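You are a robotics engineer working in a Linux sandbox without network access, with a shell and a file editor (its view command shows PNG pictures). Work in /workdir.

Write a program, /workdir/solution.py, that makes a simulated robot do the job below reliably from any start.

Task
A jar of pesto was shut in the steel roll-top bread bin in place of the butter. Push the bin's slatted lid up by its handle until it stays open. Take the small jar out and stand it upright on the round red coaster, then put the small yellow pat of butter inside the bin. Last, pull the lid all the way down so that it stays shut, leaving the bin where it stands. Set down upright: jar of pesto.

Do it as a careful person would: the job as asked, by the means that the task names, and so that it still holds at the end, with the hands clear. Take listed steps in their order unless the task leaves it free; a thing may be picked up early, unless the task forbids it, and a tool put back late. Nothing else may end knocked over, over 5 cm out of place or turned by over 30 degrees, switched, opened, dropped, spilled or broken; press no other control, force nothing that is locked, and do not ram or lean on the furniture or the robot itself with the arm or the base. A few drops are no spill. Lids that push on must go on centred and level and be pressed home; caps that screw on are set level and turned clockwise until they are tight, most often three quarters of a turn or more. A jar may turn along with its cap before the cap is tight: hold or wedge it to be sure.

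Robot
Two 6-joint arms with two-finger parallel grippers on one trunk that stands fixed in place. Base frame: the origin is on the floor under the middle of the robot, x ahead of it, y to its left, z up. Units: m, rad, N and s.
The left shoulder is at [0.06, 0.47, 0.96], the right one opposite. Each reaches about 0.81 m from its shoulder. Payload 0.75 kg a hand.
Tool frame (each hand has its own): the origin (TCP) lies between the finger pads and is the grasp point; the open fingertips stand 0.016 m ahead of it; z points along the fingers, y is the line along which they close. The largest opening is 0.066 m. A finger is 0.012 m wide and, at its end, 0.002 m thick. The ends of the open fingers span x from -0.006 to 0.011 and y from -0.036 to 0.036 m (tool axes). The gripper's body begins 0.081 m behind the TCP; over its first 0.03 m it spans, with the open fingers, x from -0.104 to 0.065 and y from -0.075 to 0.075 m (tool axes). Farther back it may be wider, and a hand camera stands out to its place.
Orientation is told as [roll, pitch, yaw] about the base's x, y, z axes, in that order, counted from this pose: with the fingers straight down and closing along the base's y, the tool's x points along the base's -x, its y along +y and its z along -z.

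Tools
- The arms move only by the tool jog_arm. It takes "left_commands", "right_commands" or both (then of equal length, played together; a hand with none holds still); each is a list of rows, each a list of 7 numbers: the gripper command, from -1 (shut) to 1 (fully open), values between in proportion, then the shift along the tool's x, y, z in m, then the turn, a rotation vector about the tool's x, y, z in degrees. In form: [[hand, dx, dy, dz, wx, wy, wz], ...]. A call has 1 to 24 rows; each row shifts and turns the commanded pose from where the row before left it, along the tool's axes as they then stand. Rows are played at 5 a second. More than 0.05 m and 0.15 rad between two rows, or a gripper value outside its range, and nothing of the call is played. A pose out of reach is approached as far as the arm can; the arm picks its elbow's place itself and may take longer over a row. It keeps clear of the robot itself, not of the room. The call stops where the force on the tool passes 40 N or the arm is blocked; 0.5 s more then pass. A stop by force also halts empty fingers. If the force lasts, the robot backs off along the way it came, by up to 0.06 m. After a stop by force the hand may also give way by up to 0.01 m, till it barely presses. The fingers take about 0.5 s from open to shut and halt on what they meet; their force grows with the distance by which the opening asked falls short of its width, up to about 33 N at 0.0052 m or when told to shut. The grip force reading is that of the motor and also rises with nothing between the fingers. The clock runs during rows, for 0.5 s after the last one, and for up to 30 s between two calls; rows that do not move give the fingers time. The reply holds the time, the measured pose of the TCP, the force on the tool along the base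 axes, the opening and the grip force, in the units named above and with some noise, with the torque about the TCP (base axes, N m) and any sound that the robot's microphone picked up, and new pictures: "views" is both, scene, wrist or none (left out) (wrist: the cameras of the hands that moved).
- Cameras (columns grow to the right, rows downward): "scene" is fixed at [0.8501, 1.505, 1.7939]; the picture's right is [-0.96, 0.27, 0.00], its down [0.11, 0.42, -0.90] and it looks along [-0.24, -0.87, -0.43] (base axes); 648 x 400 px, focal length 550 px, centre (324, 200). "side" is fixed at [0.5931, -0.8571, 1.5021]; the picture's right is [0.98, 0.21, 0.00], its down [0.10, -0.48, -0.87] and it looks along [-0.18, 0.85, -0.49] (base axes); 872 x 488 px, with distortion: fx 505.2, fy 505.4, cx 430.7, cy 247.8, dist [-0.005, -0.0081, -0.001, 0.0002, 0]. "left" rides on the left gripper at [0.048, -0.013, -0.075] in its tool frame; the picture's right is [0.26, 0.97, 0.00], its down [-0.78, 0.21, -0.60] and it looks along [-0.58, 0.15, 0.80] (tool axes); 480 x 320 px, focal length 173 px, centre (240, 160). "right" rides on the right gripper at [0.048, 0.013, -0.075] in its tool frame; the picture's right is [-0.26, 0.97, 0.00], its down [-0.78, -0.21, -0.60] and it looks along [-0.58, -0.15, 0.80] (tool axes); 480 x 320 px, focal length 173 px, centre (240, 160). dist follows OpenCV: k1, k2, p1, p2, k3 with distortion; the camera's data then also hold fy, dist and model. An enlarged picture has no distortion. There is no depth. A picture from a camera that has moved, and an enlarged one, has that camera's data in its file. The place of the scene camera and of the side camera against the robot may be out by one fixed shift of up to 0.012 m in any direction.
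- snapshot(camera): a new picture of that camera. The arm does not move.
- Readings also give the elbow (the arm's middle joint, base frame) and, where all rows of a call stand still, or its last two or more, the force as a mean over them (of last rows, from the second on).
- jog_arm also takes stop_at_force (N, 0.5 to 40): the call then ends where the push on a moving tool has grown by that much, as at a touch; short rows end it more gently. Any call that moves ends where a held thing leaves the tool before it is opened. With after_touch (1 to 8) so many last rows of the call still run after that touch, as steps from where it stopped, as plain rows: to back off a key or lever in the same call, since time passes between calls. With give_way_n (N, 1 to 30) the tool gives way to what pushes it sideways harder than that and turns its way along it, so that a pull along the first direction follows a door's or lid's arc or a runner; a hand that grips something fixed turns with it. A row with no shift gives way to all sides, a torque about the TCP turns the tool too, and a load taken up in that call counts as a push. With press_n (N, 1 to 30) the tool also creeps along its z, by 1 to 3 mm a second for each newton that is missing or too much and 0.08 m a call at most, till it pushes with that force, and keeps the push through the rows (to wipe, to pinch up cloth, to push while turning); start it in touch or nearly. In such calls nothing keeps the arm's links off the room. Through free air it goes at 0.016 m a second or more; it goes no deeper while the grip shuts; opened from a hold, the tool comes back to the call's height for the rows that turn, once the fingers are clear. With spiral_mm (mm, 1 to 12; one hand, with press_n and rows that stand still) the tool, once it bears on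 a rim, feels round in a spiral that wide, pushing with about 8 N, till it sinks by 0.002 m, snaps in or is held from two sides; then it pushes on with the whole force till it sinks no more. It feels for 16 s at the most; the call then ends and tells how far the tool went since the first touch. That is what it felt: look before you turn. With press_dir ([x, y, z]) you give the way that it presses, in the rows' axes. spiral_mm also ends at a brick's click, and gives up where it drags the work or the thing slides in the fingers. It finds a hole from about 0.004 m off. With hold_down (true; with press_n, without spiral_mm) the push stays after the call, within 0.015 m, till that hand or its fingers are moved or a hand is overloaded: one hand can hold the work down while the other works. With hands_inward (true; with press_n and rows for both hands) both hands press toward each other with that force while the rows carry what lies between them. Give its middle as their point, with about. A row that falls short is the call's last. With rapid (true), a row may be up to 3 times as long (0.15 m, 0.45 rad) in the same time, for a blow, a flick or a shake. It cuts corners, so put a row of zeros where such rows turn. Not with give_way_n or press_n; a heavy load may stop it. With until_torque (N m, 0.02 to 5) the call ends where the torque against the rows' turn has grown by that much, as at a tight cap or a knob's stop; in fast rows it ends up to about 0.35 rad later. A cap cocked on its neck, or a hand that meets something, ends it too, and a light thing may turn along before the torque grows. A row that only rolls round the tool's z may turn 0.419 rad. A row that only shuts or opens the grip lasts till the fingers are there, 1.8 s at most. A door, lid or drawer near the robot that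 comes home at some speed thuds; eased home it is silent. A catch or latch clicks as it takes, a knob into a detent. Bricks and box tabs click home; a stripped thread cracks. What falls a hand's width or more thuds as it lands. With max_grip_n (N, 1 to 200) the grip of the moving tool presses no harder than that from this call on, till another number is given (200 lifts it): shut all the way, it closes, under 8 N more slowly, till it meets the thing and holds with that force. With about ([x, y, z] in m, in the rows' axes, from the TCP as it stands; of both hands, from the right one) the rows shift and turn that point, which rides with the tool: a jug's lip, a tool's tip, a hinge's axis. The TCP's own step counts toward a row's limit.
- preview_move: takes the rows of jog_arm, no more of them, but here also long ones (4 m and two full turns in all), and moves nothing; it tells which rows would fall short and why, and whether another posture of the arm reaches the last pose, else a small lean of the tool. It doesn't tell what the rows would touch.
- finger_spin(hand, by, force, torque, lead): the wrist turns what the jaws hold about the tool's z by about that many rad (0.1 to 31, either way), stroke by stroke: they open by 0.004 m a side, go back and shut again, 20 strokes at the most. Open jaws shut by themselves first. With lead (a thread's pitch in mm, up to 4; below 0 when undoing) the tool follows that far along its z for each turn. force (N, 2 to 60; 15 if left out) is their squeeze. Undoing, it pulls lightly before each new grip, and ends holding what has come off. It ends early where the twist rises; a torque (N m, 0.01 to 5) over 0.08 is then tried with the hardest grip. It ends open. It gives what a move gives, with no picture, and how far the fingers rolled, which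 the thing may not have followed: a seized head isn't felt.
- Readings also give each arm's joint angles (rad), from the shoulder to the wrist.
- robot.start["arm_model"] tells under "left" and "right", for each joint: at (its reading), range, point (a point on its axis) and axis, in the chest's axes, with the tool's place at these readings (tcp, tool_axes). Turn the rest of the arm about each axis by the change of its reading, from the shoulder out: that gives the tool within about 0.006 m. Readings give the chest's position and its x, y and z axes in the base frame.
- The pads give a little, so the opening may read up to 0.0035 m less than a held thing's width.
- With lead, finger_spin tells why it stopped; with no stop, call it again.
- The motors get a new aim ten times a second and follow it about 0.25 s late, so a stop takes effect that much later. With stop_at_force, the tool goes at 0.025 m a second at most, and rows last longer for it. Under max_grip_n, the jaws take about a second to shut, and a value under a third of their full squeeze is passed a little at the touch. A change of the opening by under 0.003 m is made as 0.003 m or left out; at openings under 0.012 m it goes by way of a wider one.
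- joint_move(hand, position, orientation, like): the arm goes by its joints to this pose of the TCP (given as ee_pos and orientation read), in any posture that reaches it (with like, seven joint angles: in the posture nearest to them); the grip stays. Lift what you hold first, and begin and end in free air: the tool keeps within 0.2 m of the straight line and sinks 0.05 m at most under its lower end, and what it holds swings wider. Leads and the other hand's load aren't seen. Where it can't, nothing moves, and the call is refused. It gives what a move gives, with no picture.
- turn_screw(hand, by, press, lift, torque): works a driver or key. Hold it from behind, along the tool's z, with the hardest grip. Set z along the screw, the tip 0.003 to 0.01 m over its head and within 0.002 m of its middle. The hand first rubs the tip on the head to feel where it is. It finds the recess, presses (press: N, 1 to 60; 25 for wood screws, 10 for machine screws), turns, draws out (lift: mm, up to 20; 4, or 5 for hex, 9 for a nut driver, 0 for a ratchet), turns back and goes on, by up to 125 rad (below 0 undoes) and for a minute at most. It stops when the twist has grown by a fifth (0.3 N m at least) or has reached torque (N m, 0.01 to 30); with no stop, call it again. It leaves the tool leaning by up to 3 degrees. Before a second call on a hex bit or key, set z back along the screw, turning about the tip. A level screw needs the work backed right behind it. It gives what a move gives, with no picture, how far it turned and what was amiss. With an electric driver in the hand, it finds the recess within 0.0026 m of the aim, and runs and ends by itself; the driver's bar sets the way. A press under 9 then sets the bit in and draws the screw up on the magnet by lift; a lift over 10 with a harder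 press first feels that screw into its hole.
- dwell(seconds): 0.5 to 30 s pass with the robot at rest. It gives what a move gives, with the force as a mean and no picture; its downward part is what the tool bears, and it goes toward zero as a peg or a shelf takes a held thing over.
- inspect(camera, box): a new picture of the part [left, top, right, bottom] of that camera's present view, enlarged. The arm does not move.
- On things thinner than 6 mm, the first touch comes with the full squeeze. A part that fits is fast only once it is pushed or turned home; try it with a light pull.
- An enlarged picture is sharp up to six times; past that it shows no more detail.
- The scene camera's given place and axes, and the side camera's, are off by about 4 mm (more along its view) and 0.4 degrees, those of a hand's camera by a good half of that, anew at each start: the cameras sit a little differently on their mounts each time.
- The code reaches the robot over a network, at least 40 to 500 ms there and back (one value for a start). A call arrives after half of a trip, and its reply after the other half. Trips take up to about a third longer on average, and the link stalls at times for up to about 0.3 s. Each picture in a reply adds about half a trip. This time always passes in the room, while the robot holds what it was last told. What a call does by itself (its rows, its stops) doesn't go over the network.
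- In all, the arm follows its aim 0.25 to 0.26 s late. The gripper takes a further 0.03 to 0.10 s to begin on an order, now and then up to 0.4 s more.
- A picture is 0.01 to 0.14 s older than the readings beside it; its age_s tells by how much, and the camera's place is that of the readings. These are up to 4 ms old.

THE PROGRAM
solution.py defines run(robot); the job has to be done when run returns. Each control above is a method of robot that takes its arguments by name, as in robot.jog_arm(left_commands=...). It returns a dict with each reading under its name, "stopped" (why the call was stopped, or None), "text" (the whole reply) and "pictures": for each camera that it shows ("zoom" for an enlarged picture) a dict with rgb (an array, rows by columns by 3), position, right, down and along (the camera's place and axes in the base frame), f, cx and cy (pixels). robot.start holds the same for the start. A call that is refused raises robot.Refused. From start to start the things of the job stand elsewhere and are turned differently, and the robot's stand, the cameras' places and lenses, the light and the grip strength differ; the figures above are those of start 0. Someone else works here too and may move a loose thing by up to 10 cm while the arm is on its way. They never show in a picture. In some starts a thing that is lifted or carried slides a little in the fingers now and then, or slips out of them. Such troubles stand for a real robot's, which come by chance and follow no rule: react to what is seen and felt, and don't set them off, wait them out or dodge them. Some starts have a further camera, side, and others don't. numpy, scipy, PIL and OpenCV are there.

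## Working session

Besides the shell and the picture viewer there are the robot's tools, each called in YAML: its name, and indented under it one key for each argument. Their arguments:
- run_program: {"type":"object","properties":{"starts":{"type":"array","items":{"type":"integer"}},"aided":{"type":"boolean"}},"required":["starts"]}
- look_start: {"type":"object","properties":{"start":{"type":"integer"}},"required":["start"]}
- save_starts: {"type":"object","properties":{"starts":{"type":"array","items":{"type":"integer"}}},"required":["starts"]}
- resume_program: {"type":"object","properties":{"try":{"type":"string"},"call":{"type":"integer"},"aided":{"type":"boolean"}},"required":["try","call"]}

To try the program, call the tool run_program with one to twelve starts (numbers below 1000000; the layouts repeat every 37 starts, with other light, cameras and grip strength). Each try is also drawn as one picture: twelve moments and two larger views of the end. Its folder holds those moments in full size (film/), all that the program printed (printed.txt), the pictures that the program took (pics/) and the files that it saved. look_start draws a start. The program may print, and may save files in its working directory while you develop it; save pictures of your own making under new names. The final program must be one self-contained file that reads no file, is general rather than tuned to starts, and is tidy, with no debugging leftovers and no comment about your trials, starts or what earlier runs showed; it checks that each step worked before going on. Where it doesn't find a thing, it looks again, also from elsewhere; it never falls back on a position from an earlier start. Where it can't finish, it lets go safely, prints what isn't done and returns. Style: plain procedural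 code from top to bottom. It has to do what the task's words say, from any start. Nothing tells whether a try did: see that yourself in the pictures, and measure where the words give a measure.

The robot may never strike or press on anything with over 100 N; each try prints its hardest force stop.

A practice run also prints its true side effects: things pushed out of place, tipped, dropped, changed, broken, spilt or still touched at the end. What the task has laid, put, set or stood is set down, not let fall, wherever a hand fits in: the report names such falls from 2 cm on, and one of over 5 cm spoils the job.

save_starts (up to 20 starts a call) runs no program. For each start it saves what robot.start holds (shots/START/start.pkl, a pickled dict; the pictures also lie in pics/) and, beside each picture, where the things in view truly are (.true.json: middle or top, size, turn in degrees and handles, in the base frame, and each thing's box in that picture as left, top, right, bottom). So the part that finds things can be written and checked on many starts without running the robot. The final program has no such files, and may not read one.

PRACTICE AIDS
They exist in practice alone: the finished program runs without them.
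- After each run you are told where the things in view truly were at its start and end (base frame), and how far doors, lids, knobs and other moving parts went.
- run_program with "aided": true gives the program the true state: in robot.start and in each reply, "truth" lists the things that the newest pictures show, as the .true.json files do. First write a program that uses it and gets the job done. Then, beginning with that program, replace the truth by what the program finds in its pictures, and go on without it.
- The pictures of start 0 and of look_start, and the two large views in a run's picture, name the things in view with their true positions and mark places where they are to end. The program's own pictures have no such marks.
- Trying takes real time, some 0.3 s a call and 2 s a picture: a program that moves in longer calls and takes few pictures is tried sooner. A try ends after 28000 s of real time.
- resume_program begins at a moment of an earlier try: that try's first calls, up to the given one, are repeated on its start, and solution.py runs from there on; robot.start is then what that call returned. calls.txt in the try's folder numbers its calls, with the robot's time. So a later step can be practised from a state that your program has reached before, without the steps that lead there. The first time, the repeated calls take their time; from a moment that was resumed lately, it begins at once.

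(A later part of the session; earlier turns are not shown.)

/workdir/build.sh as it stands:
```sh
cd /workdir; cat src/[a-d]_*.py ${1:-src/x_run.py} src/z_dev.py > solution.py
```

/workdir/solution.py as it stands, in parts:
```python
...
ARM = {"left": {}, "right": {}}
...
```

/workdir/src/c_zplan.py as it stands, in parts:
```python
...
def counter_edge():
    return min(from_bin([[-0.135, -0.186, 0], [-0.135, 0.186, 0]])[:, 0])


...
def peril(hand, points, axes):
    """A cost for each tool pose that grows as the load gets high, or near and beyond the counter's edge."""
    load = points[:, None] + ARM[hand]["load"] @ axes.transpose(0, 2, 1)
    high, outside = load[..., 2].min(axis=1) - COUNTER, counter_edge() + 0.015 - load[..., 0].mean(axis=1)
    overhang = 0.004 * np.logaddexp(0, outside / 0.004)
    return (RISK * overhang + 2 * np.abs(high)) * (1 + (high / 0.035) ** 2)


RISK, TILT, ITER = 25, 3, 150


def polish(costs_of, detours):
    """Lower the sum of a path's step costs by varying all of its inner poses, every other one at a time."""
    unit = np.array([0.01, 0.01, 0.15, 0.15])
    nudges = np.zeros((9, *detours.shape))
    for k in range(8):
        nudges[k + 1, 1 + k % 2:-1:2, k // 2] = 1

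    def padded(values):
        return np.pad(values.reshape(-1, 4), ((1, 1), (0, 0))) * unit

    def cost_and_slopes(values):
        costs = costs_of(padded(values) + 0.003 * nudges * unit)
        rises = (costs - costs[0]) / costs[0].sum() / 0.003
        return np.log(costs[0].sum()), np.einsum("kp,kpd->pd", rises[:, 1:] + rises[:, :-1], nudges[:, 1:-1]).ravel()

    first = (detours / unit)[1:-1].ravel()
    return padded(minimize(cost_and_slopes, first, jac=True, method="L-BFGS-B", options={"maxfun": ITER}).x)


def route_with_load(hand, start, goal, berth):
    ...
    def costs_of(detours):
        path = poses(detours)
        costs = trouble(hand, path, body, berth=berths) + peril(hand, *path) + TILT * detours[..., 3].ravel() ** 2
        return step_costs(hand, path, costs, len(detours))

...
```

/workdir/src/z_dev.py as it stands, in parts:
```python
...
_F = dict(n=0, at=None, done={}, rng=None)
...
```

```bash
cd /workdir && cat src/z_dev.py src/d_lid.py src/c_things.py c24.py c25.py
```

```text
NO_SIDE = False
FAULTS = True
_F = dict(n=0, at=None, done={}, rng=None)
import pickle as _pickle
_LOG = []
_T = [0.0]
_OUT = []
def trace(*a):
    line = f"[{_T[0]:.0f}] " + " ".join(str(x) for x in a)
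    _OUT.append(line)
    if a[0] in ("stopped", "!lost", "!no pick", "!sound"):
        print(line)
def trace_fit(picture, spots, offsets):
    im = cv2.resize(picture["rgb"], None, fx=2, fy=2, interpolation=cv2.INTER_CUBIC)
    for u, o in zip(spots, offsets):
        if np.abs(u).max() < 1000:
            cv2.circle(im, tuple(np.round(u * 2 - .5).astype(int)), 1, (0, 255, 0) if abs(o) < 1 else (255, 0, 0) if o == o else (0, 100, 255), -1)
    trace_picture("fit", im)
def trace_picture(name, im):
    cv2.imwrite(f"dbg_{len(_LOG):03d}_{name}.jpg", np.ascontiguousarray(im[:, :, ::-1]))
def trace_known(hand):
    trace("   known", np.round(KNOWN[:2], 4), np.round(np.degrees(KNOWN[2:4]), 1), np.round(np.degrees(KNOWN[JOINTS[hand]]), 1), np.round(KNOWN[LENS[hand]] * 1000, 1), _lid())
def trace_route(hand, path, axes, body, best):
    g = gaps(path[:, None] + body @ axes.transpose(0, 2, 1)).min(axis=1)
    q = inverse(hand, path, axes)
    trace("route", hand, np.round(best, 2), "gap %.0f (ends %.0f %.0f) elbow %.2f wrist %.2f roll %.2f" % (g.min() * 1000, g[0] * 1000, g[-1] * 1000, q[:, 2].min(), q[:, 4].min(), np.abs(q[:, 3]).max()))
_NAMES = {"jar": "jar of pesto", "coaster": "cork coaster", "butter": "butter pat"}
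_SP = []
def _err(name, foot):
    t, L = _truth(_NAMES[name]), _truth("bread bin lid")
    if not t or not L: return ""
    return np.round(1000 * (to_bin(foot)[:2] - ((np.array(t["centre"]) - L["pivot"]) @ rot(UP * np.arctan2(-L["axis"][0], L["axis"][1])))[:2])).astype(int)
def trace_spot(picture, name, found):
    if found:
        b = max(found, key=lambda one: one["sure"])
        if b["sure"] > 0: _SP.append((name, b))
def trace_look(hand, picture, seen):
    im = cv2.resize(picture["rgb"], None, fx=2, fy=2, interpolation=cv2.INTER_CUBIC)
    cs, _ = cv2.findContours(cv2.resize(picture["hidden"].astype(np.uint8), None, fx=2, fy=2), cv2.RETR_LIST, cv2.CHAIN_APPROX_NONE)
    cv2.drawContours(im, cs, -1, (0, 80, 255), 1)
    out = []
    for name, b in _SP:
        u = project(picture, coloured_part(name) @ rot(UP * np.radians(b["heading"])).T + b["foot"]) * 2
        cv2.polylines(im, [cv2.convexHull(u.astype(np.int32))], True, (0, 255, 0) if name in seen else (255, 0, 255), 1)
        out += [name, "%.2f d%.2f" % (b["sure"], b["range"]), np.round(to_bin(b["foot"])[:2], 3), _err(name, b["foot"]), "|"]
    _SP.clear()
    trace("look", len(_LOG), hand, *out)
    trace_picture("look", im)
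def trace_grip(what, hand, name, foot):
    trace("grip", what, hand, name, "opening", ARM[hand]["opening"], "tcp-foot", np.round((true_pose(hand)[0] - foot) * 1000, 1))
def _truth(name):
    for _, _, r, _ in _LOG[::-1]:
        for t in r.get("truth") or []:
            if t["name"] == name: return t
def _lid():
    L = _truth("bread bin lid")
    return L and (L["pivot"][:2], round(float(np.degrees(np.arctan2(-L["axis"][0], L["axis"][1]))), 1), L["now"])
class _Spy:
    def __init__(s, r):
        s.r, s.start, s.Refused = r, r.start, r.Refused
        if NO_SIDE: s.start = dict(r.start, pictures={k: v for k, v in r.start["pictures"].items() if k != "side"})
        _LOG.append(("start", {}, s.start, None))
    def __getattr__(s, n):
        def f(**k):
            import copy
            state = copy.deepcopy((ARM, KNOWN, DOUBT, THINGS))
            if FAULTS and n == "jog_arm":
                h = "left" if "left_commands" in k else "right"
                if _F["rng"] is None: _F["rng"] = np.random.default_rng(int(s.start["pictures"]["scene"]["rgb"].sum()))
                what = "jar" if len(ARM[h]["load"]) > 20 else "butter"
                if not len(ARM[h]["load"]): _F["n"], _F["at"] = 0, None
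                else:
                    if _F["at"] is None: _F["at"] = _F["rng"].integers(0, 7) if _F["done"].get(what, 0) < 2 else 99
                    rows = k[h + "_commands"]
                    p, a = true_pose(h)
                    ends = peril(h, np.array([p, ARM[h]["aim"][0]]), np.array([a, ARM[h]["aim"][1]]))
                    if _F["n"] >= _F["at"] and (len(rows) < 4 or _F["n"] == 0) and ends.max() < 0.6:
                        _F["at"] = 99; _F["done"][what] = _F["done"].get(what, 0) + 1
                        i = len(rows) - 2 if _F["n"] == 0 else 0
                        rows[i][0] = rows[min(i + 1, len(rows) - 1)][0] = 2 * (ARM[h]["held"] + 0.008) / WIDEST - 1
                        rows += [[-1.0] + [0.0] * 6] * (3 if what == "jar" else 6)
                        trace("!lost", "FAULT", what, _F["n"], np.round(to_bin(p), 3))
                    _F["n"] += 1
            o = getattr(s.r, n)(**k)
            _T[0] = o.get("time_s") or _T[0]
            _LOG.append((n, k, o, state))
            for line in o["text"].split("\n"):
                if "sound" in line.lower() or "heard" in line.lower(): trace("!sound", line)
            return o
        return f
_run = run
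def run(robot):
    try:
        _run(_Spy(robot))
    finally:
        trace("!end")
        _pickle.dump(_LOG, open("log.pkl", "wb"))
        open("trace.txt", "w").write("\n".join(_OUT) + "\n")
# ---------------------------------------------------------------- the lid

def handle_pose(angle, back=0.0, above=0.0):
    """The left tool's pose for holding the handle's bar with the lid at `angle`, or short of that by `back`."""
    bar = with_lid(BAR, angle)
    way = bar - to_bin(SHOULDER["left"])
    slant = np.radians(max(-32, np.degrees(np.arctan2(way[1], way[0])) + np.interp(angle, [1.0, 1.8], [28, 10])))
    pitch = np.radians(np.interp(angle, [0, LID_OPEN], [15, 37]))
    closing = np.array([np.sin(pitch), 0, np.cos(pitch)])
    fingers = np.array([np.cos(slant) * np.cos(pitch), np.sin(slant), -np.cos(slant) * np.sin(pitch)])
    axes = np.c_[np.cross(closing, fingers), closing, fingers]
    return from_bin(bar - (back + 0.002) * fingers + above * closing), bin_pose()[1] @ axes


def handle_arc(start, end):
    return [handle_pose(angle) for angle in np.linspace(start, end, int(abs(end - start) / 0.1) + 2)[1:]]


def angle_in_hand():
    """The lid's angle, told from where the left hand holds its handle."""
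    x, _, z = to_bin(true_pose("left")[0]) - HINGE
    return np.arctan2(z, -x) - np.arctan2(BAR[2] - HINGE[2], -BAR[0])


def see_bin(robot, hand):
    """Look at the bin, from elsewhere too if need be, and learn how its lid stands. False if no view shows it."""
    bring_out(robot, hand)
    expected, front = KNOWN[LID], from_bin([-0.09, -0.02 * SIDE[hand], 0.06])
    for pitch, distance, turn in ((57, 0.26, 25), (45, 0.3, 10), (65, 0.33, 35)):
        KNOWN[LID] = expected
        set_fingers(robot, hand, WIDEST)
        go(robot, hand, view_of(hand, front, distance, pitch, -turn * SIDE[hand]), within=0.03)
        for angle in (expected, 0.0 if expected > 0.8 else LID_OPEN):
            KNOWN[LID] = angle
            if sight_on_bin(robot, hand):
                return True
        doubt_bin(0.01, 0.1)
    KNOWN[LID] = expected
    return False


def holds_handle():
    return 0.002 < ARM["left"]["opening"] < 0.013


def swing_lid(robot, goal):
    """Take the handle with the left hand, lead it along its arc to `goal` and let go."""
    above = 0.002 * KNOWN[LID] / LID_OPEN
    set_fingers(robot, "left", 0.034 if KNOWN[LID] < 0.8 else 0.026)
    if not go(robot, "left", handle_pose(KNOWN[LID], APPROACH, above), within=0.005):
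        return
    if KNOWN[LID] < 0.1:
        sight_on_bin(robot, "left")
    move(robot, "left", [handle_pose(KNOWN[LID], 0.0, above)], 0.05, 0.003)
    set_fingers(robot, "left", 0.0, 5)
    angle = KNOWN[LID]
    for stop, speed in ((goal + 0.2 * np.sign(angle - goal), 0.07), (goal, 0.015)):
        for attempt in range(3):
            if not holds_handle():
                break
            stopped = travel(robot, "left", handle_arc(angle, stop), speed, free=False)
            angle = angle_in_hand() if stopped else stop
            if not stopped:
                break
    if goal == 0 and holds_handle():
        point, axes = handle_pose(0.0)
        travel(robot, "left", [(point - 0.009 * UP, axes)], 0.01, free=False)
    KNOWN[LID] = np.clip(angle_in_hand(), 0, LID_OPEN + 0.03)
    trace("!lid %.1f" % np.degrees(angle_in_hand()), ARM["left"]["opening"], _lid())
    doubt_bin(0.002, 0.02)
    set_fingers(robot, "left", 0.03 if KNOWN[LID] < 0.8 else 0.02)
    move(robot, "left", [handle_pose(KNOWN[LID], APPROACH, 0.003 * KNOWN[LID] / LID_OPEN)], 0.05)


def set_lid(robot, goal, slack):
    """Swing the lid until a look shows it staying within `slack` of the goal. False if that doesn't come about."""
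    for attempt in range(4):
        if not see_bin(robot, "left"):
            return False
        if abs(KNOWN[LID] - goal) < slack:
            return True
        if attempt < 3:
            swing_lid(robot, goal)
    return False


# ---------------------------------------------------------------- seeing the jar, the coaster and the butter

def circle(radius, height, count=32):
    arc = np.arange(count) * 2 * np.pi / count
    return columns(radius * np.cos(arc), radius * np.sin(arc), height)


def coloured_part(name):
    """Points round the part of a thing that has its colour, counted from the middle of its foot."""
    if name == "jar":
        return np.vstack([circle(CAP_RADIUS, JAR_HEIGHT - CAP_HEIGHT), circle(CAP_RADIUS, JAR_HEIGHT)])
    if name == "coaster":
        return circle(COASTER_RED, COASTER_HEIGHT)
    return np.array([[x, y, z] for x in (-0.5, 0.5) for y in (-0.5, 0.5) for z in (0, 1)]) * BUTTER


def on_ground(place, name):
    """The point under this place at the height of what a thing would stand on there."""
    foot = np.r_[place[:2], COUNTER]
    x, y, _ = to_bin(foot)
    if abs(x) < 0.116 and abs(y) < 0.183:
        return foot + BIN_FLOOR * UP
    if name != "coaster" and "coaster" in THINGS and norm(foot - THINGS["coaster"]["foot"]) < COASTER_RADIUS:
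        return foot + COASTER_HEIGHT * UP
    return foot


def blobs(mask, most):
    _, labels, stats, _ = cv2.connectedComponentsWithStats(mask.astype(np.uint8), connectivity=4)
    return [labels == label for label in np.argsort(-stats[1:, 4])[:most] + 1 if stats[label, 4] >= 20]


def halves(mask):
    """The two parts of a patch that has a waist, as where the jar's cap shows against the coaster."""
    contour = max(cv2.findContours(mask.astype(np.uint8), cv2.RETR_EXTERNAL, cv2.CHAIN_APPROX_NONE)[0], key=len)[:, 0]
    hull = cv2.convexHull(contour)
    depth = np.array([cv2.pointPolygonTest(hull, (float(x), float(y)), True) for x, y in contour])
    bays = (np.cumsum(depth < 0.5) % (depth < 0.5).sum())
    first = np.argmax(depth)
    second = np.argmax(depth * (bays != bays[first]))
    if depth[first] < 2.5 or depth[second] < 1:
        return []
    return blobs(cv2.line(mask.astype(np.uint8), contour[first].tolist(), contour[second].tolist(), 0), 2)


def patches(picture, name):
    """Masks of the patches of the thing's colour, and whether each is whole. Red with a cork rim is the coaster."""
    rgb = cv2.GaussianBlur(picture["rgb"].astype(np.float32), (0, 0), 0.6)
    lit = rgb[(rgb.min(axis=2) > 60) & (rgb.max(axis=2) < 245)]
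    if len(lit):
        rgb /= np.median(lit / lit.mean(axis=1, keepdims=True), axis=0)
    red, green, blue = rgb.transpose(2, 0, 1)
    cork = (green - blue > 0.1 * red + 3) & (red > 1.15 * green) & (red > 45)
    if name == "butter":
        strength, bright = green - blue - 1.5 * np.maximum(np.abs(red - 1.06 * green) - 0.1 * green, 0), green
    else:
        strength, bright = red - green - 1.5 * np.maximum(np.abs(green - blue) - 2, 0), red
    purity = strength / (bright + 15)
    edge, core = {"jar": (0.17, 0.42), "coaster": (0.24, 0.36), "butter": (0.13, 0.22)}[name]
    coloured = (purity > edge) & (strength > 0.45 * cv2.dilate(strength, np.ones((5, 5))))
    coloured = cv2.morphologyEx(coloured.astype(np.uint8), cv2.MORPH_CLOSE, np.ones((3, 3)))
    for blob in blobs(coloured, 25):
        for mask in [blob] + ([] if name == "butter" else halves(blob)):
            rim = (cv2.dilate(mask.astype(np.uint8), np.ones((5, 5))) > 0) & ~blob & ~picture["hidden"]
            corked = cork[rim].sum() > 0.3 * rim.sum()
            if (purity[mask] > core).sum() >= 20 and (name == "butter" or corked == (name == "coaster")):
                yield mask, mask is blob


def outline_of(picture, mask, margin):
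    """Directions in the picture, and how far the patch reaches along each, where nothing cuts it off."""
    rows, cols = np.nonzero(mask)
    ways = circle(1, 0, 36)[:, :2]
    reach = columns(cols + 0.5, rows + 0.5) @ ways.T
    cut = np.ones(mask.shape, bool)
    cut[2:-2, 2:-2] = False
    cut = (cut | picture["hidden"])[rows, cols]
    whole = ~(cut[:, None] & (reach > reach.max(axis=0) - 0.7)).any(axis=0)
    return ways[whole], reach.max(axis=0)[whole] + margin


def fit_outline(picture, outline, name, foot, heading):
    """Shift and turn the thing till its outline is the patch's. Returns its foot, its heading and how well it fits."""
    (ways, reach), part = outline, coloured_part(name)
    middle, distance = part.mean(axis=0), norm(foot - picture["position"])
    slack, lean = 0.7 + 0.0008 * picture["f"] / distance, 0.0 if name == "coaster" else 0.04

    def misfit(guess):
        turn = rot([*lean * guess[4:], 0]) @ rot(guess[3] * UP)
        pixels = project(picture, (part - middle) @ turn.T + middle + foot + guess[:3])
        afloat = guess[2] / (0.002 + 0.012 * distance)
        return np.r_[(pixels @ ways.T).max(axis=0) - reach, guess[4:], np.full(6, afloat)]

    guess, units = np.array([0, 0, 0, heading, 0, 0]), [0.01, 0.01, 0.01, 0.5, 5, 5]
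    for loss, scale in (("soft_l1", slack), ("cauchy", slack / 2)):
        fitted = least_squares(misfit, guess, x_scale=units, loss=loss, f_scale=scale, max_nfev=40)
        guess = fitted.x
    off, raised = fitted.fun[:len(ways)] / slack, fitted.fun[-1]
    matching = (np.exp(-0.5 * off ** 2).sum() - 2 * (off < -2.5).sum()) / 36
    return foot + guess[:3], np.degrees(guess[3]), matching - 0.03 * raised ** 2 - 0.003 * norm(guess[4:]) ** 2


def spot(picture, name):
    """Where the picture shows the thing standing: its foot, its heading and how sure that is; or None."""
    part, least, found = coloured_part(name), 0.3 if name == "coaster" else 0.45, []
    for mask, whole in patches(picture, name):
        rows, cols = np.nonzero(mask)
        pixel = [cols.mean() + 0.5 - picture["cx"], rows.mean() + 0.5 - picture["cy"], picture["f"]]
        ray = camera_axes(picture) @ pixel
        outline = outline_of(picture, mask, 1.4 if name == "butter" else 0.4)
        if len(outline[0]) < 36 * least:
            continue
        sizes = [np.ptp(part, axis=0).max(), max(np.ptp(rows), np.ptp(cols))]
        place = picture["position"] + ray * min(sizes[0] / sizes[1], 1.0) - part.mean(axis=0)
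        for heading in (0.0, 0.8, 1.6, 2.4) if name == "butter" else (0.0,):
            foot = place
            for _ in range(2):
                foot, turn, sure = fit_outline(picture, outline, name, on_ground(foot, name), heading)
            (x, y, _), distance = to_bin(foot), norm(foot - picture["position"])
            if -0.25 < x < 0.22 and -0.75 < y < 0.3 and distance < 0.5:
                sure -= 0.08 * (not whole)
                found.append({"foot": on_ground(foot, name), "heading": turn, "sure": sure, "range": distance})
    trace_spot(picture, name, found)
    return max((one for one in found if one["sure"] > least), key=lambda one: one["sure"], default=None)


def shape_of(name):
    """Points round a whole thing, counted from the middle of its foot."""
    radius, height = SIZE[name]
    return np.vstack([circle(radius, share * height, 24) for share in (0, 0.3, 1)])


def hide(picture, points):
    mask = np.zeros(picture["hidden"].shape, np.uint8)
    cv2.fillConvexPoly(mask, cv2.convexHull(project(picture, points).astype(np.int32)), 1)
    picture["hidden"] = picture["hidden"] | (cv2.dilate(mask, np.ones((3, 3))) > 0)


def look(robot, hand, wanted):
    """The things in this hand's picture. The wanted one is noted, and any that is new, closer or clearly moved."""
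    picture, seen = hand_picture(robot, hand), {}
    for name in ("jar", "butter", "coaster"):
        new, old = spot(picture, name), THINGS.get(name)
        if new is None:
            continue
        seen[name] = new
        if name == wanted or old is None:
            THINGS[name] = new
        elif new["sure"] > 0.55:
            if new["range"] < old["range"] or norm(new["foot"] - old["foot"]) > 0.1 * new["range"]:
                THINGS[name] = new
        if name == "jar":
            hide(picture, shape_of(name) + new["foot"])
    trace_look(hand, picture, seen)
    return seen
# cache loaded routes' ends
import c15
from c15 import *
import copy
C=[]
def carry(robot,name,leg):
    h=leg['hand']; arm=ARM[h]; f,hd,pt=leg['take']
    p,A=hold_pose(name,f,hd,pt); arm.update(opening=HOLD[name]['width'],load=(shape_of(name)@rot(np.radians(hd)*UP).T+f-p)@A); del THINGS[name]
    C.append(copy.deepcopy(dict(i=I,name=name,h=h,arm=arm,known=KNOWN,things=THINGS,a=(p+LIFT*UP,A),b=hold_pose(name,leg['put'][0]+HOVER*UP,*leg['put'][1:]))))
    THINGS[name]=dict(foot=leg['put'][0],heading=leg['put'][1])
lib.carry=carry; c15.carry=carry; c15.moved='none'; c15.out=[]
for I in (0,1,2,3,4,5,7,8,11,12,13,14,17,19,23,29,32,36):
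    setup(I); c15.job()
pickle.dump(C,open('ends.pkl','wb')); print(len(C))
from lib import *
import lib,time
C=pickle.load(open('ends.pkl','rb'))
lib.RISK,lib.TILT,lib.ITER=float(sys.argv[1]),float(sys.argv[2]),int(sys.argv[3]); R=[]; PL=[]
for c in C:
    if len(sys.argv)>5 and c['name']!=sys.argv[5]: continue
    KNOWN[:]=c['known']; THINGS.clear(); THINGS.update(c['things']); h=c['h']; ARM[h].update(c['arm']); t=time.time()
    P=[c['a']]+route_with_load(h,c['a'],c['b'],HOLD[c['name']]['berth']); t=time.time()-t
    pp=[between(x,y,np.linspace(0,1,4)) for x,y in zip(P,P[1:])]; p=np.vstack([x[0] for x in pp]); A=np.vstack([x[1] for x in pp])
    B=body_of(h); G=gaps(p[:,None]+B@A.transpose(0,2,1)); nl=len(ARM[h]['load']); q=inverse(h,p,A); ds=np.linalg.norm(np.diff(p,axis=0),axis=1)
    load=p[:,None]+ARM[h]['load']@A.transpose(0,2,1); hh=load[...,2].min(1)-COUNTER; out=counter_edge()-load[...,0].mean(1)
    tilt=np.degrees(np.abs(np.arcsin(A[:,2,2])-np.arcsin(A[0,2,2]))).max(); near=out>-.015
    fin=(B[:,2]>-.04)&(np.arange(len(B))<len(B)-nl); bod=B[:-nl,2]<=-.04
    r=(1000*ds.sum(),1000*(out>0)[1:]@ds,1000*near[1:]@ds,1000*out.max(),1000*hh.min(),1000*hh.max(),1000*np.r_[0,hh[near]].max(),1000*G[:,-nl:].min(),1000*G[:,fin].min(),1000*G[:,:-nl][:,bod].min(),tilt,q[:,4].min(),np.abs(q[:,3]).max(),q[:,2].min(),t)
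    R.append((c['name'],r)); PL.append((c,to_bin(load.mean(1)),hh,A,KNOWN.copy(),counter_edge()))
    if len(sys.argv)>4: print('%2d'%c['i'],c['name'][:3],h[0],'len %3.0f out %3.0f near %3.0f max %3.0f h %2.0f-%2.0f hnear %2.0f gap load %2.0f fin %2.0f body %2.0f tilt %2.0f wrist %.2f roll %.1f elbow %.2f %.1fs'%r,len(P))
pickle.dump(PL,open('paths.pkl','wb'))
for n in('jar','butter'):
    X=np.array([r for k,r in R if k==n])
    if len(X): print(sys.argv[1:4],n,'mean',np.round(X.mean(0),1).tolist())
```

```bash
cd /workdir && cat lib.py && cat p1.txt p2.txt && cat c27.py c29.py c30.py calls.py
```

```text
import glob,pickle,sys
src=''.join(open(f).read() for f in sorted(glob.glob('/workdir/src/[a-d]_*.py')))
exec(src)
def trace(*a): pass
def trace_fit(*a): pass
def trace_picture(*a): pass
def trace_known(*a): pass
def trace_route(*a): pass
def trace_spot(*a): pass
def trace_look(*a): pass
def trace_grip(*a): pass
def logged(run):
    """hand pictures of a run, corrected as the program had them: (index, hand, picture, truth dict)"""
    L=pickle.load(open(f'/workdir/runs/{run}/log.pkl','rb')); T={}
    for i,(m,k,r,st) in enumerate(L):
        for t in r.get('truth') or []: T[t['name']]=t
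        if m=='snapshot' and k['camera'] in ARM:
            for h in ARM: ARM[h].update(st[0][h])
            KNOWN[:]=st[1]; DOUBT[:]=st[2]; THINGS.clear(); THINGS.update(st[3])
            class R:
                def snapshot(s,camera,r=r): return r
            yield i,k['camera'],R(),dict(T)
def grid(ims,cols,out='/workdir/v/a.png'):
    ims=list(ims)
    while len(ims)%cols: ims.append(np.zeros_like(ims[0]))
    cv2.imwrite(out,np.vstack([np.hstack(ims[i:i+cols]) for i in range(0,len(ims),cols)])[:,:,::-1])
 0 jar r len 427 out  48 near  89 max   8 h  8-25 hnear 18 gap load  5 fin  5 body 19 tilt 19 wrist 0.44 roll 1.2 elbow 0.88 4.8s 56
 1 jar l len 272 out  61 near 100 max  11 h  8-25 hnear 18 gap load  6 fin  6 body 20 tilt  6 wrist 0.60 roll 1.6 elbow 0.81 3.3s 38
 2 jar l len  45 out   0 near   0 max -48 h 14-26 hnear  0 gap load 12 fin 41 body 28 tilt  1 wrist 0.62 roll 0.7 elbow 1.29 0.4s 11
 2 jar r len 337 out  54 near  95 max  10 h  9-25 hnear 14 gap load  5 fin  5 body 25 tilt 15 wrist 0.45 roll 1.0 elbow 0.92 3.8s 46
 3 jar l len 313 out  61 near  99 max  11 h  8-25 hnear 13 gap load  6 fin  6 body 18 tilt  5 wrist 0.40 roll 1.5 elbow 0.73 2.9s 42
 4 jar r len 410 out  59 near 100 max  10 h  9-25 hnear 14 gap load  6 fin  5 body 22 tilt 11 wrist 0.46 roll 1.0 elbow 1.25 4.1s 54
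 5 jar l len  45 out   0 near   0 max -48 h 14-26 hnear  0 gap load 12 fin 41 body 28 tilt  1 wrist 0.62 roll 0.7 elbow 1.29 0.5s 11
 5 jar r len 259 out  55 near  96 max  10 h 10-25 hnear 14 gap load  5 fin  5 body 26 tilt 16 wrist 0.47 roll 1.4 elbow 0.95 3.1s 37
 7 jar r len 422 out  56 near  94 max   9 h  7-25 hnear 14 gap load  5 fin  5 body 27 tilt 13 wrist 0.45 roll 1.0 elbow 1.23 5.2s 55
 8 jar l len  45 out   0 near   0 max -65 h 14-26 hnear  0 gap load 12 fin 41 body 30 tilt  1 wrist 0.62 roll 0.8 elbow 1.42 0.6s 11
 8 jar r len 372 out  54 near  93 max   9 h  8-25 hnear 13 gap load  5 fin  6 body 24 tilt 17 wrist 0.42 roll 1.1 elbow 0.92 2.6s 49
11 jar l len 262 out  59 near 100 max  10 h  9-25 hnear 20 gap load  6 fin  6 body 39 tilt  7 wrist 0.64 roll 1.5 elbow 0.85 2.2s 36
12 jar r len 357 out   0 near   0 max -21 h  8-25 hnear  0 gap load  8 fin  7 body 16 tilt 16 wrist 0.42 roll 1.4 elbow 0.87 4.4s 47
13 jar r len 256 out   0 near   0 max -20 h 14-25 hnear  0 gap load  8 fin  7 body 31 tilt 13 wrist 0.45 roll 1.2 elbow 1.43 3.0s 37
14 jar r len 429 out  46 near  89 max   8 h  8-25 hnear 19 gap load  5 fin  5 body 14 tilt 21 wrist 0.44 roll 1.4 elbow 0.83 5.2s 56
17 jar l len 271 out  63 near 100 max  11 h  8-20 hnear 13 gap load  6 fin  6 body 26 tilt  5 wrist 0.60 roll 1.5 elbow 0.91 3.2s 38
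17 jar r len  94 out   0 near   0 max -60 h 12-25 hnear  0 gap load  9 fin 38 body 53 tilt  1 wrist 0.63 roll 0.9 elbow 1.53 1.0s 17
19 jar l len 293 out  63 near 101 max  11 h  8-20 hnear 13 gap load  6 fin  6 body 23 tilt  5 wrist 0.64 roll 1.5 elbow 0.89 3.4s 40
19 jar r len 106 out   0 near   0 max -60 h 10-25 hnear  0 gap load  9 fin 34 body 55 tilt  1 wrist 0.60 roll 0.9 elbow 1.45 1.6s 18
23 jar l len 294 out  63 near 101 max  11 h  8-20 hnear 13 gap load  6 fin  5 body 23 tilt  5 wrist 0.64 roll 1.5 elbow 0.89 3.7s 40
23 jar r len  93 out   0 near   0 max -60 h 12-25 hnear  0 gap load  9 fin 40 body 62 tilt  7 wrist 0.49 roll 1.0 elbow 1.31 1.0s 17
29 jar l len 295 out  63 near  99 max  11 h  8-25 hnear 13 gap load  6 fin  5 body 33 tilt  6 wrist 0.65 roll 1.2 elbow 1.05 2.2s 40
32 jar l len 270 out  58 near  98 max  11 h  9-25 hnear 18 gap load  6 fin  6 body 33 tilt  6 wrist 0.53 roll 1.7 elbow 0.90 2.4s 38
36 jar r len 341 out  61 near  99 max  11 h  8-25 hnear 13 gap load  6 fin  6 body 19 tilt  5 wrist 0.60 roll 1.5 elbow 0.90 3.3s 45
['25', '3', '150'] jar mean [262.9, 38.5, 64.7, -9.2, 9.7, 24.5, 10.0, 7.0, 14.0, 28.8, 8.4, 0.5, 1.2, 1.1, 2.8]
 0 but r len 484 out  71 near 107 max  14 h 10-22 hnear 17 gap load 12 fin 16 body 29 tilt 12 wrist 0.57 roll 1.0 elbow 0.95 5.3s 60
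 1 but r len 521 out  71 near 194 max  14 h  9-24 hnear 22 gap load 12 fin 16 body 27 tilt 18 wrist 0.51 roll 1.2 elbow 0.85 4.9s 62
 1 but l len  42 out   0 near   0 max -42 h 18-26 hnear  0 gap load 16 fin 21 body 23 tilt  2 wrist 0.66 roll 0.5 elbow 1.42 0.4s 11
 2 but r len 318 out  71 near 108 max  14 h 12-23 hnear 18 gap load 13 fin 15 body 25 tilt 11 wrist 0.48 roll 1.0 elbow 0.89 3.4s 41
 3 but r len 553 out  70 near 104 max  14 h  9-53 hnear 16 gap load 12 fin 15 body 12 tilt 16 wrist 0.49 roll 1.2 elbow 0.85 5.1s 57
 3 but l len  47 out   0 near   0 max -42 h 18-26 hnear  0 gap load 16 fin 21 body 26 tilt  1 wrist 0.61 roll 0.5 elbow 1.41 0.6s 12
 4 but r len 371 out  70 near 107 max  14 h 12-24 hnear 19 gap load 13 fin 14 body 24 tilt  6 wrist 0.59 roll 0.6 elbow 1.11 4.3s 48
 5 but r len 522 out 113 near 218 max  14 h  9-25 hnear 24 gap load 12 fin 16 body 27 tilt 16 wrist 0.51 roll 1.1 elbow 0.88 5.1s 60
 7 but r len 484 out  69 near 107 max  14 h 12-25 hnear 20 gap load 13 fin 14 body 22 tilt  4 wrist 0.50 roll 0.7 elbow 1.07 5.2s 60
 8 but r len 479 out  68 near 108 max  14 h  8-22 hnear 16 gap load 12 fin 16 body 26 tilt 17 wrist 0.91 roll 1.1 elbow 0.86 4.7s 59
11 but r len 397 out 136 near 182 max  14 h  9-26 hnear 25 gap load 12 fin 16 body 31 tilt 14 wrist 0.47 roll 1.1 elbow 0.93 3.5s 50
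11 but l len  53 out   0 near   0 max -42 h 18-26 hnear  0 gap load 16 fin 21 body 22 tilt  4 wrist 0.56 roll 0.6 elbow 1.61 0.6s 12
12 but r len 426 out   0 near   0 max -17 h 12-24 hnear  0 gap load 15 fin 20 body 18 tilt  8 wrist 0.60 roll 1.0 elbow 0.89 3.0s 54
13 but r len 506 out   0 near  26 max -14 h 12-29 hnear 19 gap load 15 fin 17 body 23 tilt  6 wrist 0.51 roll 0.7 elbow 1.21 4.5s 57
14 but r len 544 out  70 near 107 max  14 h  9-22 hnear 17 gap load 12 fin 16 body 33 tilt 15 wrist 0.53 roll 1.0 elbow 0.92 5.6s 66
17 but r len 184 out   0 near   0 max -104 h 12-19 hnear  0 gap load 16 fin 21 body 46 tilt  4 wrist 0.65 roll 0.0 elbow 1.08 2.0s 27
17 but r len 485 out  70 near 109 max  14 h  8-21 hnear 17 gap load 12 fin 16 body 30 tilt 17 wrist 0.46 roll 0.9 elbow 0.89 5.1s 59
17 but l len  55 out   0 near   0 max -42 h 18-25 hnear  0 gap load 16 fin 21 body 22 tilt  2 wrist 0.58 roll 0.5 elbow 1.62 0.5s 13
19 but r len 499 out  68 near 106 max  14 h 10-22 hnear 17 gap load 12 fin 16 body 23 tilt 12 wrist 0.41 roll 1.2 elbow 0.87 4.6s 60
23 but r len 419 out  70 near 109 max  14 h  9-22 hnear 17 gap load 12 fin 16 body 23 tilt 12 wrist 0.68 roll 1.3 elbow 0.86 4.8s 52
29 but r len 348 out  70 near 188 max  14 h  9-27 hnear 27 gap load 12 fin 15 body 21 tilt 17 wrist 0.45 roll 1.3 elbow 0.79 5.1s 43
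29 but l len  53 out   0 near   0 max -42 h 18-26 hnear  0 gap load 16 fin 21 body 23 tilt  4 wrist 0.57 roll 0.5 elbow 1.74 0.7s 12
32 but r len 514 out  71 near 125 max  14 h  9-24 hnear 20 gap load 12 fin 16 body 21 tilt 17 wrist 0.44 roll 1.4 elbow 0.80 6.5s 63
32 but l len  53 out   0 near   0 max -42 h 18-26 hnear  0 gap load 16 fin 21 body 25 tilt  4 wrist 0.54 roll 0.6 elbow 1.74 0.7s 12
36 but r len 210 out   0 near   0 max -104 h 12-19 hnear  0 gap load 16 fin 21 body 39 tilt  5 wrist 0.62 roll 0.3 elbow 1.06 3.1s 30
36 but r len 494 out  68 near 107 max  14 h 10-29 hnear 17 gap load 12 fin 16 body 31 tilt 11 wrist 0.45 roll 0.9 elbow 0.97 7.6s 60
['25', '3', '150'] butter mean [348.6, 47.2, 81.2, -10.1, 11.9, 25.3, 12.6, 13.6, 17.4, 25.9, 9.9, 0.6, 0.9, 1.1, 3.7]
# bin displacement by call, and true clearance of load to wall
from lib import *
for run in sorted(sum((glob.glob('runs/'+a+'*') for a in sys.argv[1:]),[])):
    L=pickle.load(open(run+'/log.pkl','rb')); last=None; ev=[]; co=None; mins=[]
    for i,(m,k,r,st) in enumerate(L):
        for t in r.get('truth') or []:
            if t['name']=='bread bin lid':
                cur=np.r_[t['pivot'][:2],np.arctan2(-t['axis'][0],t['axis'][1])*.2]
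                if last is not None and np.abs(cur-last).max()>0.0014: ev.append('%ds%s lid%.0f %s'%(r['time_s'],' LOAD' if any(len(a['load']) for a in st[0].values()) else '',t['now'],np.round((cur-last)*1000).astype(int)))
                last=cur
    print(run[5:],'side' if 'side' in L[0][2]['pictures'] else '----',ev)
import pickle,glob,numpy as np,sys
n=0
for d in sorted(glob.glob('/workdir/runs/'+(sys.argv[1] if len(sys.argv)>1 else '0')+'*_start*')):
    try: L=pickle.load(open(d+'/log.pkl','rb'))
    except Exception as e: continue
    if isinstance(L,dict) or isinstance(L[0],dict) or len(L[0])<3: continue
    n+=1
    prev={}
    for i,e in enumerate(L):
        m,k,r=e[:3]
        if m=='jog_arm':
            h='left' if 'left_commands' in k else 'right'
            g=k[h+'_commands'][-1][0]; o=r[h+'_opening']
            if g==-1 and h in prev and prev[h]>0.02 and o<prev[h]-0.002 and min(x[0] for x in k[h+'_commands'])==max(x[0] for x in k[h+'_commands']):
                print(d[14:],i,r['time_s'],h,prev[h],o,r[h+'_ee_pos'],(r['stopped'] or '')[:60],[l for l in r['text'].split('\n') if 'heard' in l],[(t['centre'],t.get('tilt')) for t in r.get('truth') or [] if t['name']=='jar of pesto'])
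            if g==-1: prev[h]=o
            else: prev.pop(h,None)
print(n)
# error of the modelled load's centre in the bin's frame, at the ends of loaded calls near the wall
from lib import *
E={}; ends=[]
for run in sorted(sum((glob.glob('runs/'+a+'*') for a in sys.argv[1:]),[])):
    L=pickle.load(open(run+'/log.pkl','rb')); T={}; out=[]
    for i,(m,k,r,st) in enumerate(L[:-1]):
        for t in r.get('truth') or []: T[t['name']]=t
        st2=L[i+1][3]
        if st is None or m!='jog_arm': continue
        ld=[h for h in ARM if len(st[0][h]['load'])]
        if not ld: continue
        h=ld[0]; name='jar of pesto' if len(st[0][h]['load'])>8 else 'butter pat'
        for hh in ARM: ARM[hh].update(st2[0][hh])
        ARM[h]['load']=st[0][h]['load']; KNOWN[:]=st2[1]
        t=[t for t in r.get('truth') or [] if t['name']==name]
        if not t: continue
        p,A=true_pose(h); Lid=T['bread bin lid']; ax=rot(UP*np.arctan2(-Lid['axis'][0],Lid['axis'][1]))
        tb=(np.array(t[0]['centre'])-np.r_[Lid['pivot'][:2],COUNTER])@ax
        mb=to_bin(p+A@ARM[h]['load'].mean(0))
        if np.hypot(mb[0]+0.116,mb[1]+0.183)<0.085: out.append((name[:3],h[0],np.round((tb-mb)*1000).astype(int).tolist())); E.setdefault((name[:3],h[0]),[]).append((tb-mb)*1000)
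    print(run[5:],*['%s%s%s'%(a[0],b,str(c).replace(' ','')) for a,b,c in out])
for k,v in E.items(): v=np.array(v); print(k,len(v),v.mean(0).round(1),v.std(0).round(1),v.min(0).round(),v.max(0).round())
import pickle,sys,numpy as np
L=pickle.load(open(f'/workdir/runs/{sys.argv[1]}/log.pkl','rb')); a,b=map(float,sys.argv[2:4])
for i,(m,k,r,st) in enumerate(L):
    if 'time_s' in r and a<=r['time_s']<=b and k:
        h='left' if 'left_commands' in k or k.get('camera')=='left' else 'right'
        rows=k.get(h+'_commands',[])
        tr=[(t['name'][:3],t['centre'],t.get('tilt')) for t in r.get('truth') or [] if t['name'] in sys.argv[4:]]
        print(i,r['time_s'],m[:4],h[0],len(rows),'g%.2f'%rows[-1][0] if rows else '',k.get('max_grip_n',''),r[h+'_ee_pos'],'F',r[h+'_wrist_force'],'o',r[h+'_opening'],r[h+'_grasp_force'],(r['stopped'] or '')[:50],*tr)
```

```bash
cd /workdir && export OMP_NUM_THREADS=1 && (python3 c25.py 25 10 150 v jar > p1.txt &  python3 c25.py 25 25 150 v jar > p2.txt; wait) && grep " r len\|mean" p1.txt p2.txt | cut -c1-150
```

```text
p1.txt: 0 jar r len 446 out  65 near 102 max  12 h  9-25 hnear 14 gap load  6 fin  5 body 19 tilt 10 wrist 0.37 roll 1.4 elbow 0.88 10.8s 56
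p1.txt: 2 jar r len 341 out  63 near 108 max  12 h  9-25 hnear 16 gap load  6 fin  5 body 22 tilt 10 wrist 0.38 roll 1.2 elbow 0.92 5.4s 46
p1.txt: 4 jar r len 417 out  63 near  99 max  12 h  9-27 hnear 13 gap load  5 fin  6 body 21 tilt  6 wrist 0.40 roll 1.2 elbow 1.25 6.9s 54
p1.txt: 5 jar r len 265 out  67 near 112 max  12 h  9-25 hnear 17 gap load  6 fin  5 body 22 tilt 10 wrist 0.37 roll 1.4 elbow 0.95 4.7s 37
p1.txt: 7 jar r len 436 out  65 near 101 max  12 h  8-25 hnear 14 gap load  5 fin  6 body 23 tilt  7 wrist 0.40 roll 1.2 elbow 1.23 5.2s 55
p1.txt: 8 jar r len 378 out  63 near 101 max  12 h  8-25 hnear 14 gap load  6 fin  6 body 23 tilt  9 wrist 0.38 roll 1.3 elbow 0.92 6.7s 49
p1.txt:12 jar r len 376 out   0 near   0 max -19 h  9-29 hnear  0 gap load  8 fin  7 body 16 tilt 11 wrist 0.37 roll 1.5 elbow 0.87 7.1s 47
p1.txt:13 jar r len 267 out   0 near   0 max -16 h 14-25 hnear  0 gap load  7 fin  8 body 22 tilt  8 wrist 0.39 roll 1.2 elbow 1.43 4.4s 37
p1.txt:14 jar r len 437 out  45 near  89 max   6 h  9-25 hnear 24 gap load  5 fin  5 body 14 tilt 16 wrist 0.34 roll 1.5 elbow 0.83 7.0s 56
p1.txt:17 jar r len  94 out   0 near   0 max -60 h 12-25 hnear  0 gap load  8 fin 38 body 52 tilt  0 wrist 0.63 roll 0.9 elbow 1.54 1.6s 17
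p1.txt:19 jar r len 106 out   0 near   0 max -60 h 11-25 hnear  0 gap load  9 fin 34 body 54 tilt  0 wrist 0.60 roll 0.9 elbow 1.45 2.2s 18
p1.txt:23 jar r len  95 out   0 near   0 max -60 h 12-25 hnear  0 gap load  9 fin 40 body 61 tilt  5 wrist 0.43 roll 1.0 elbow 1.31 1.9s 17
p1.txt:36 jar r len 343 out  63 near 101 max  12 h  7-25 hnear 13 gap load  6 fin  6 body 19 tilt  3 wrist 0.60 roll 1.5 elbow 0.90 5.8s 45
p1.txt:['25', '10', '150'] jar mean [267.8, 42.1, 67.9, -7.9, 9.8, 24.7, 10.3, 7.0, 14.3, 28.0, 4.9, 0.5, 1.3, 1.1, 4.5]
p2.txt: 0 jar r len 431 out  45 near  86 max   6 h  9-28 hnear 28 gap load  5 fin  6 body 19 tilt 12 wrist 0.30 roll 1.4 elbow 0.88 11.0s 56
p2.txt: 2 jar r len 359 out  73 near 119 max  13 h  7-25 hnear 25 gap load  6 fin  5 body 20 tilt  5 wrist 0.35 roll 1.2 elbow 0.92 5.9s 46
p2.txt: 4 jar r len 421 out  64 near 101 max  13 h  8-33 hnear 13 gap load  5 fin  6 body 19 tilt  4 wrist 0.37 roll 1.2 elbow 1.25 13.0s 54
p2.txt: 5 jar r len 271 out  78 near 119 max  13 h  7-26 hnear 26 gap load  6 fin  5 body 21 tilt  6 wrist 0.33 roll 1.4 elbow 0.95 4.0s 37
p2.txt: 7 jar r len 442 out  66 near 103 max  12 h  8-28 hnear 13 gap load  5 fin  6 body 21 tilt  4 wrist 0.36 roll 1.2 elbow 1.23 6.8s 55
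p2.txt: 8 jar r len 392 out  65 near 101 max  12 h  7-37 hnear 13 gap load  5 fin  6 body 24 tilt  6 wrist 0.33 roll 1.3 elbow 0.92 6.3s 49
p2.txt:12 jar r len 384 out   0 near   0 max -18 h  9-38 hnear  0 gap load  8 fin  7 body 16 tilt  8 wrist 0.32 roll 1.5 elbow 0.87 6.4s 47
p2.txt:13 jar r len 261 out   0 near   0 max -22 h 15-38 hnear  0 gap load  6 fin 10 body 32 tilt  7 wrist 0.33 roll 1.2 elbow 1.43 4.8s 37
p2.txt:14 jar r len 432 out  32 near  78 max   4 h  9-35 hnear 35 gap load  4 fin  7 body 14 tilt 14 wrist 0.29 roll 1.5 elbow 0.83 6.4s 56
p2.txt:17 jar r len  94 out   0 near   0 max -60 h 12-25 hnear  0 gap load  8 fin 38 body 52 tilt  0 wrist 0.63 roll 0.9 elbow 1.54 1.9s 17
p2.txt:19 jar r len 106 out   0 near   0 max -60 h 11-25 hnear  0 gap load  9 fin 34 body 54 tilt  0 wrist 0.60 roll 0.9 elbow 1.45 1.9s 18
p2.txt:23 jar r len  98 out   0 near   0 max -60 h 12-25 hnear  0 gap load  9 fin 40 body 60 tilt  3 wrist 0.39 roll 1.0 elbow 1.31 1.6s 17
p2.txt:36 jar r len 346 out  64 near 105 max  13 h  8-25 hnear 13 gap load  5 fin  6 body 19 tilt  1 wrist 0.60 roll 1.5 elbow 0.90 5.2s 45
p2.txt:['25', '25', '150'] jar mean [269.5, 42.0, 68.2, -8.2, 9.6, 27.1, 12.0, 6.8, 14.4, 28.0, 3.4, 0.5, 1.3, 1.1, 4.9]
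```

```bash
cd /workdir && python3 - <<'E'
import re
p='src/c_zplan.py'; s=open(p).read()
s=s.replace("RISK, TILT, ITER = 25, 3, 150\n\n\n","")
s=s.replace("(RISK * overhang","(25 * overhang").replace('{"maxfun": ITER}','{"maxfun": 150}').replace("TILT * detours","8 * detours")
open(p,'w').write(s)
p='src/z_dev.py'; s=open(p).read()
s=s.replace("FAULTS = True","FAULTS = False")
s=s.replace('''"jar" if len(ARM[h]["load"]) > 20 else "butter"''','''"jar" if ARM[h].get("held", 0) > 0.036 else "butter"''')
s=s.replace('''                    ends = peril(h, np.array([p, ARM[h]["aim"][0]]), np.array([a, ARM[h]["aim"][1]]))
''','''                    ends = counter_edge() + 0.03 - np.array([p[0], ARM[h]["aim"][0][0]])
''').replace("ends.max() < 0.6","ends.max() < 0")
s=s.replace('_F["rng"].integers(0, 7)','_F["rng"].integers(0, 12)').replace('(len(rows) < 4 or _F["n"] == 0)','True')
open(p,'w').write(s)
for p in ('c30.py',):
    s=open(p).read(); s=s.replace("len(st[0][h]['load'])>8","st[0][h]['held']>0.036"); open(p,'w').write(s)
E
sh build.sh; grep -n "RISK\|TILT\|ITER" solution.py
```

```text
(no output)
```

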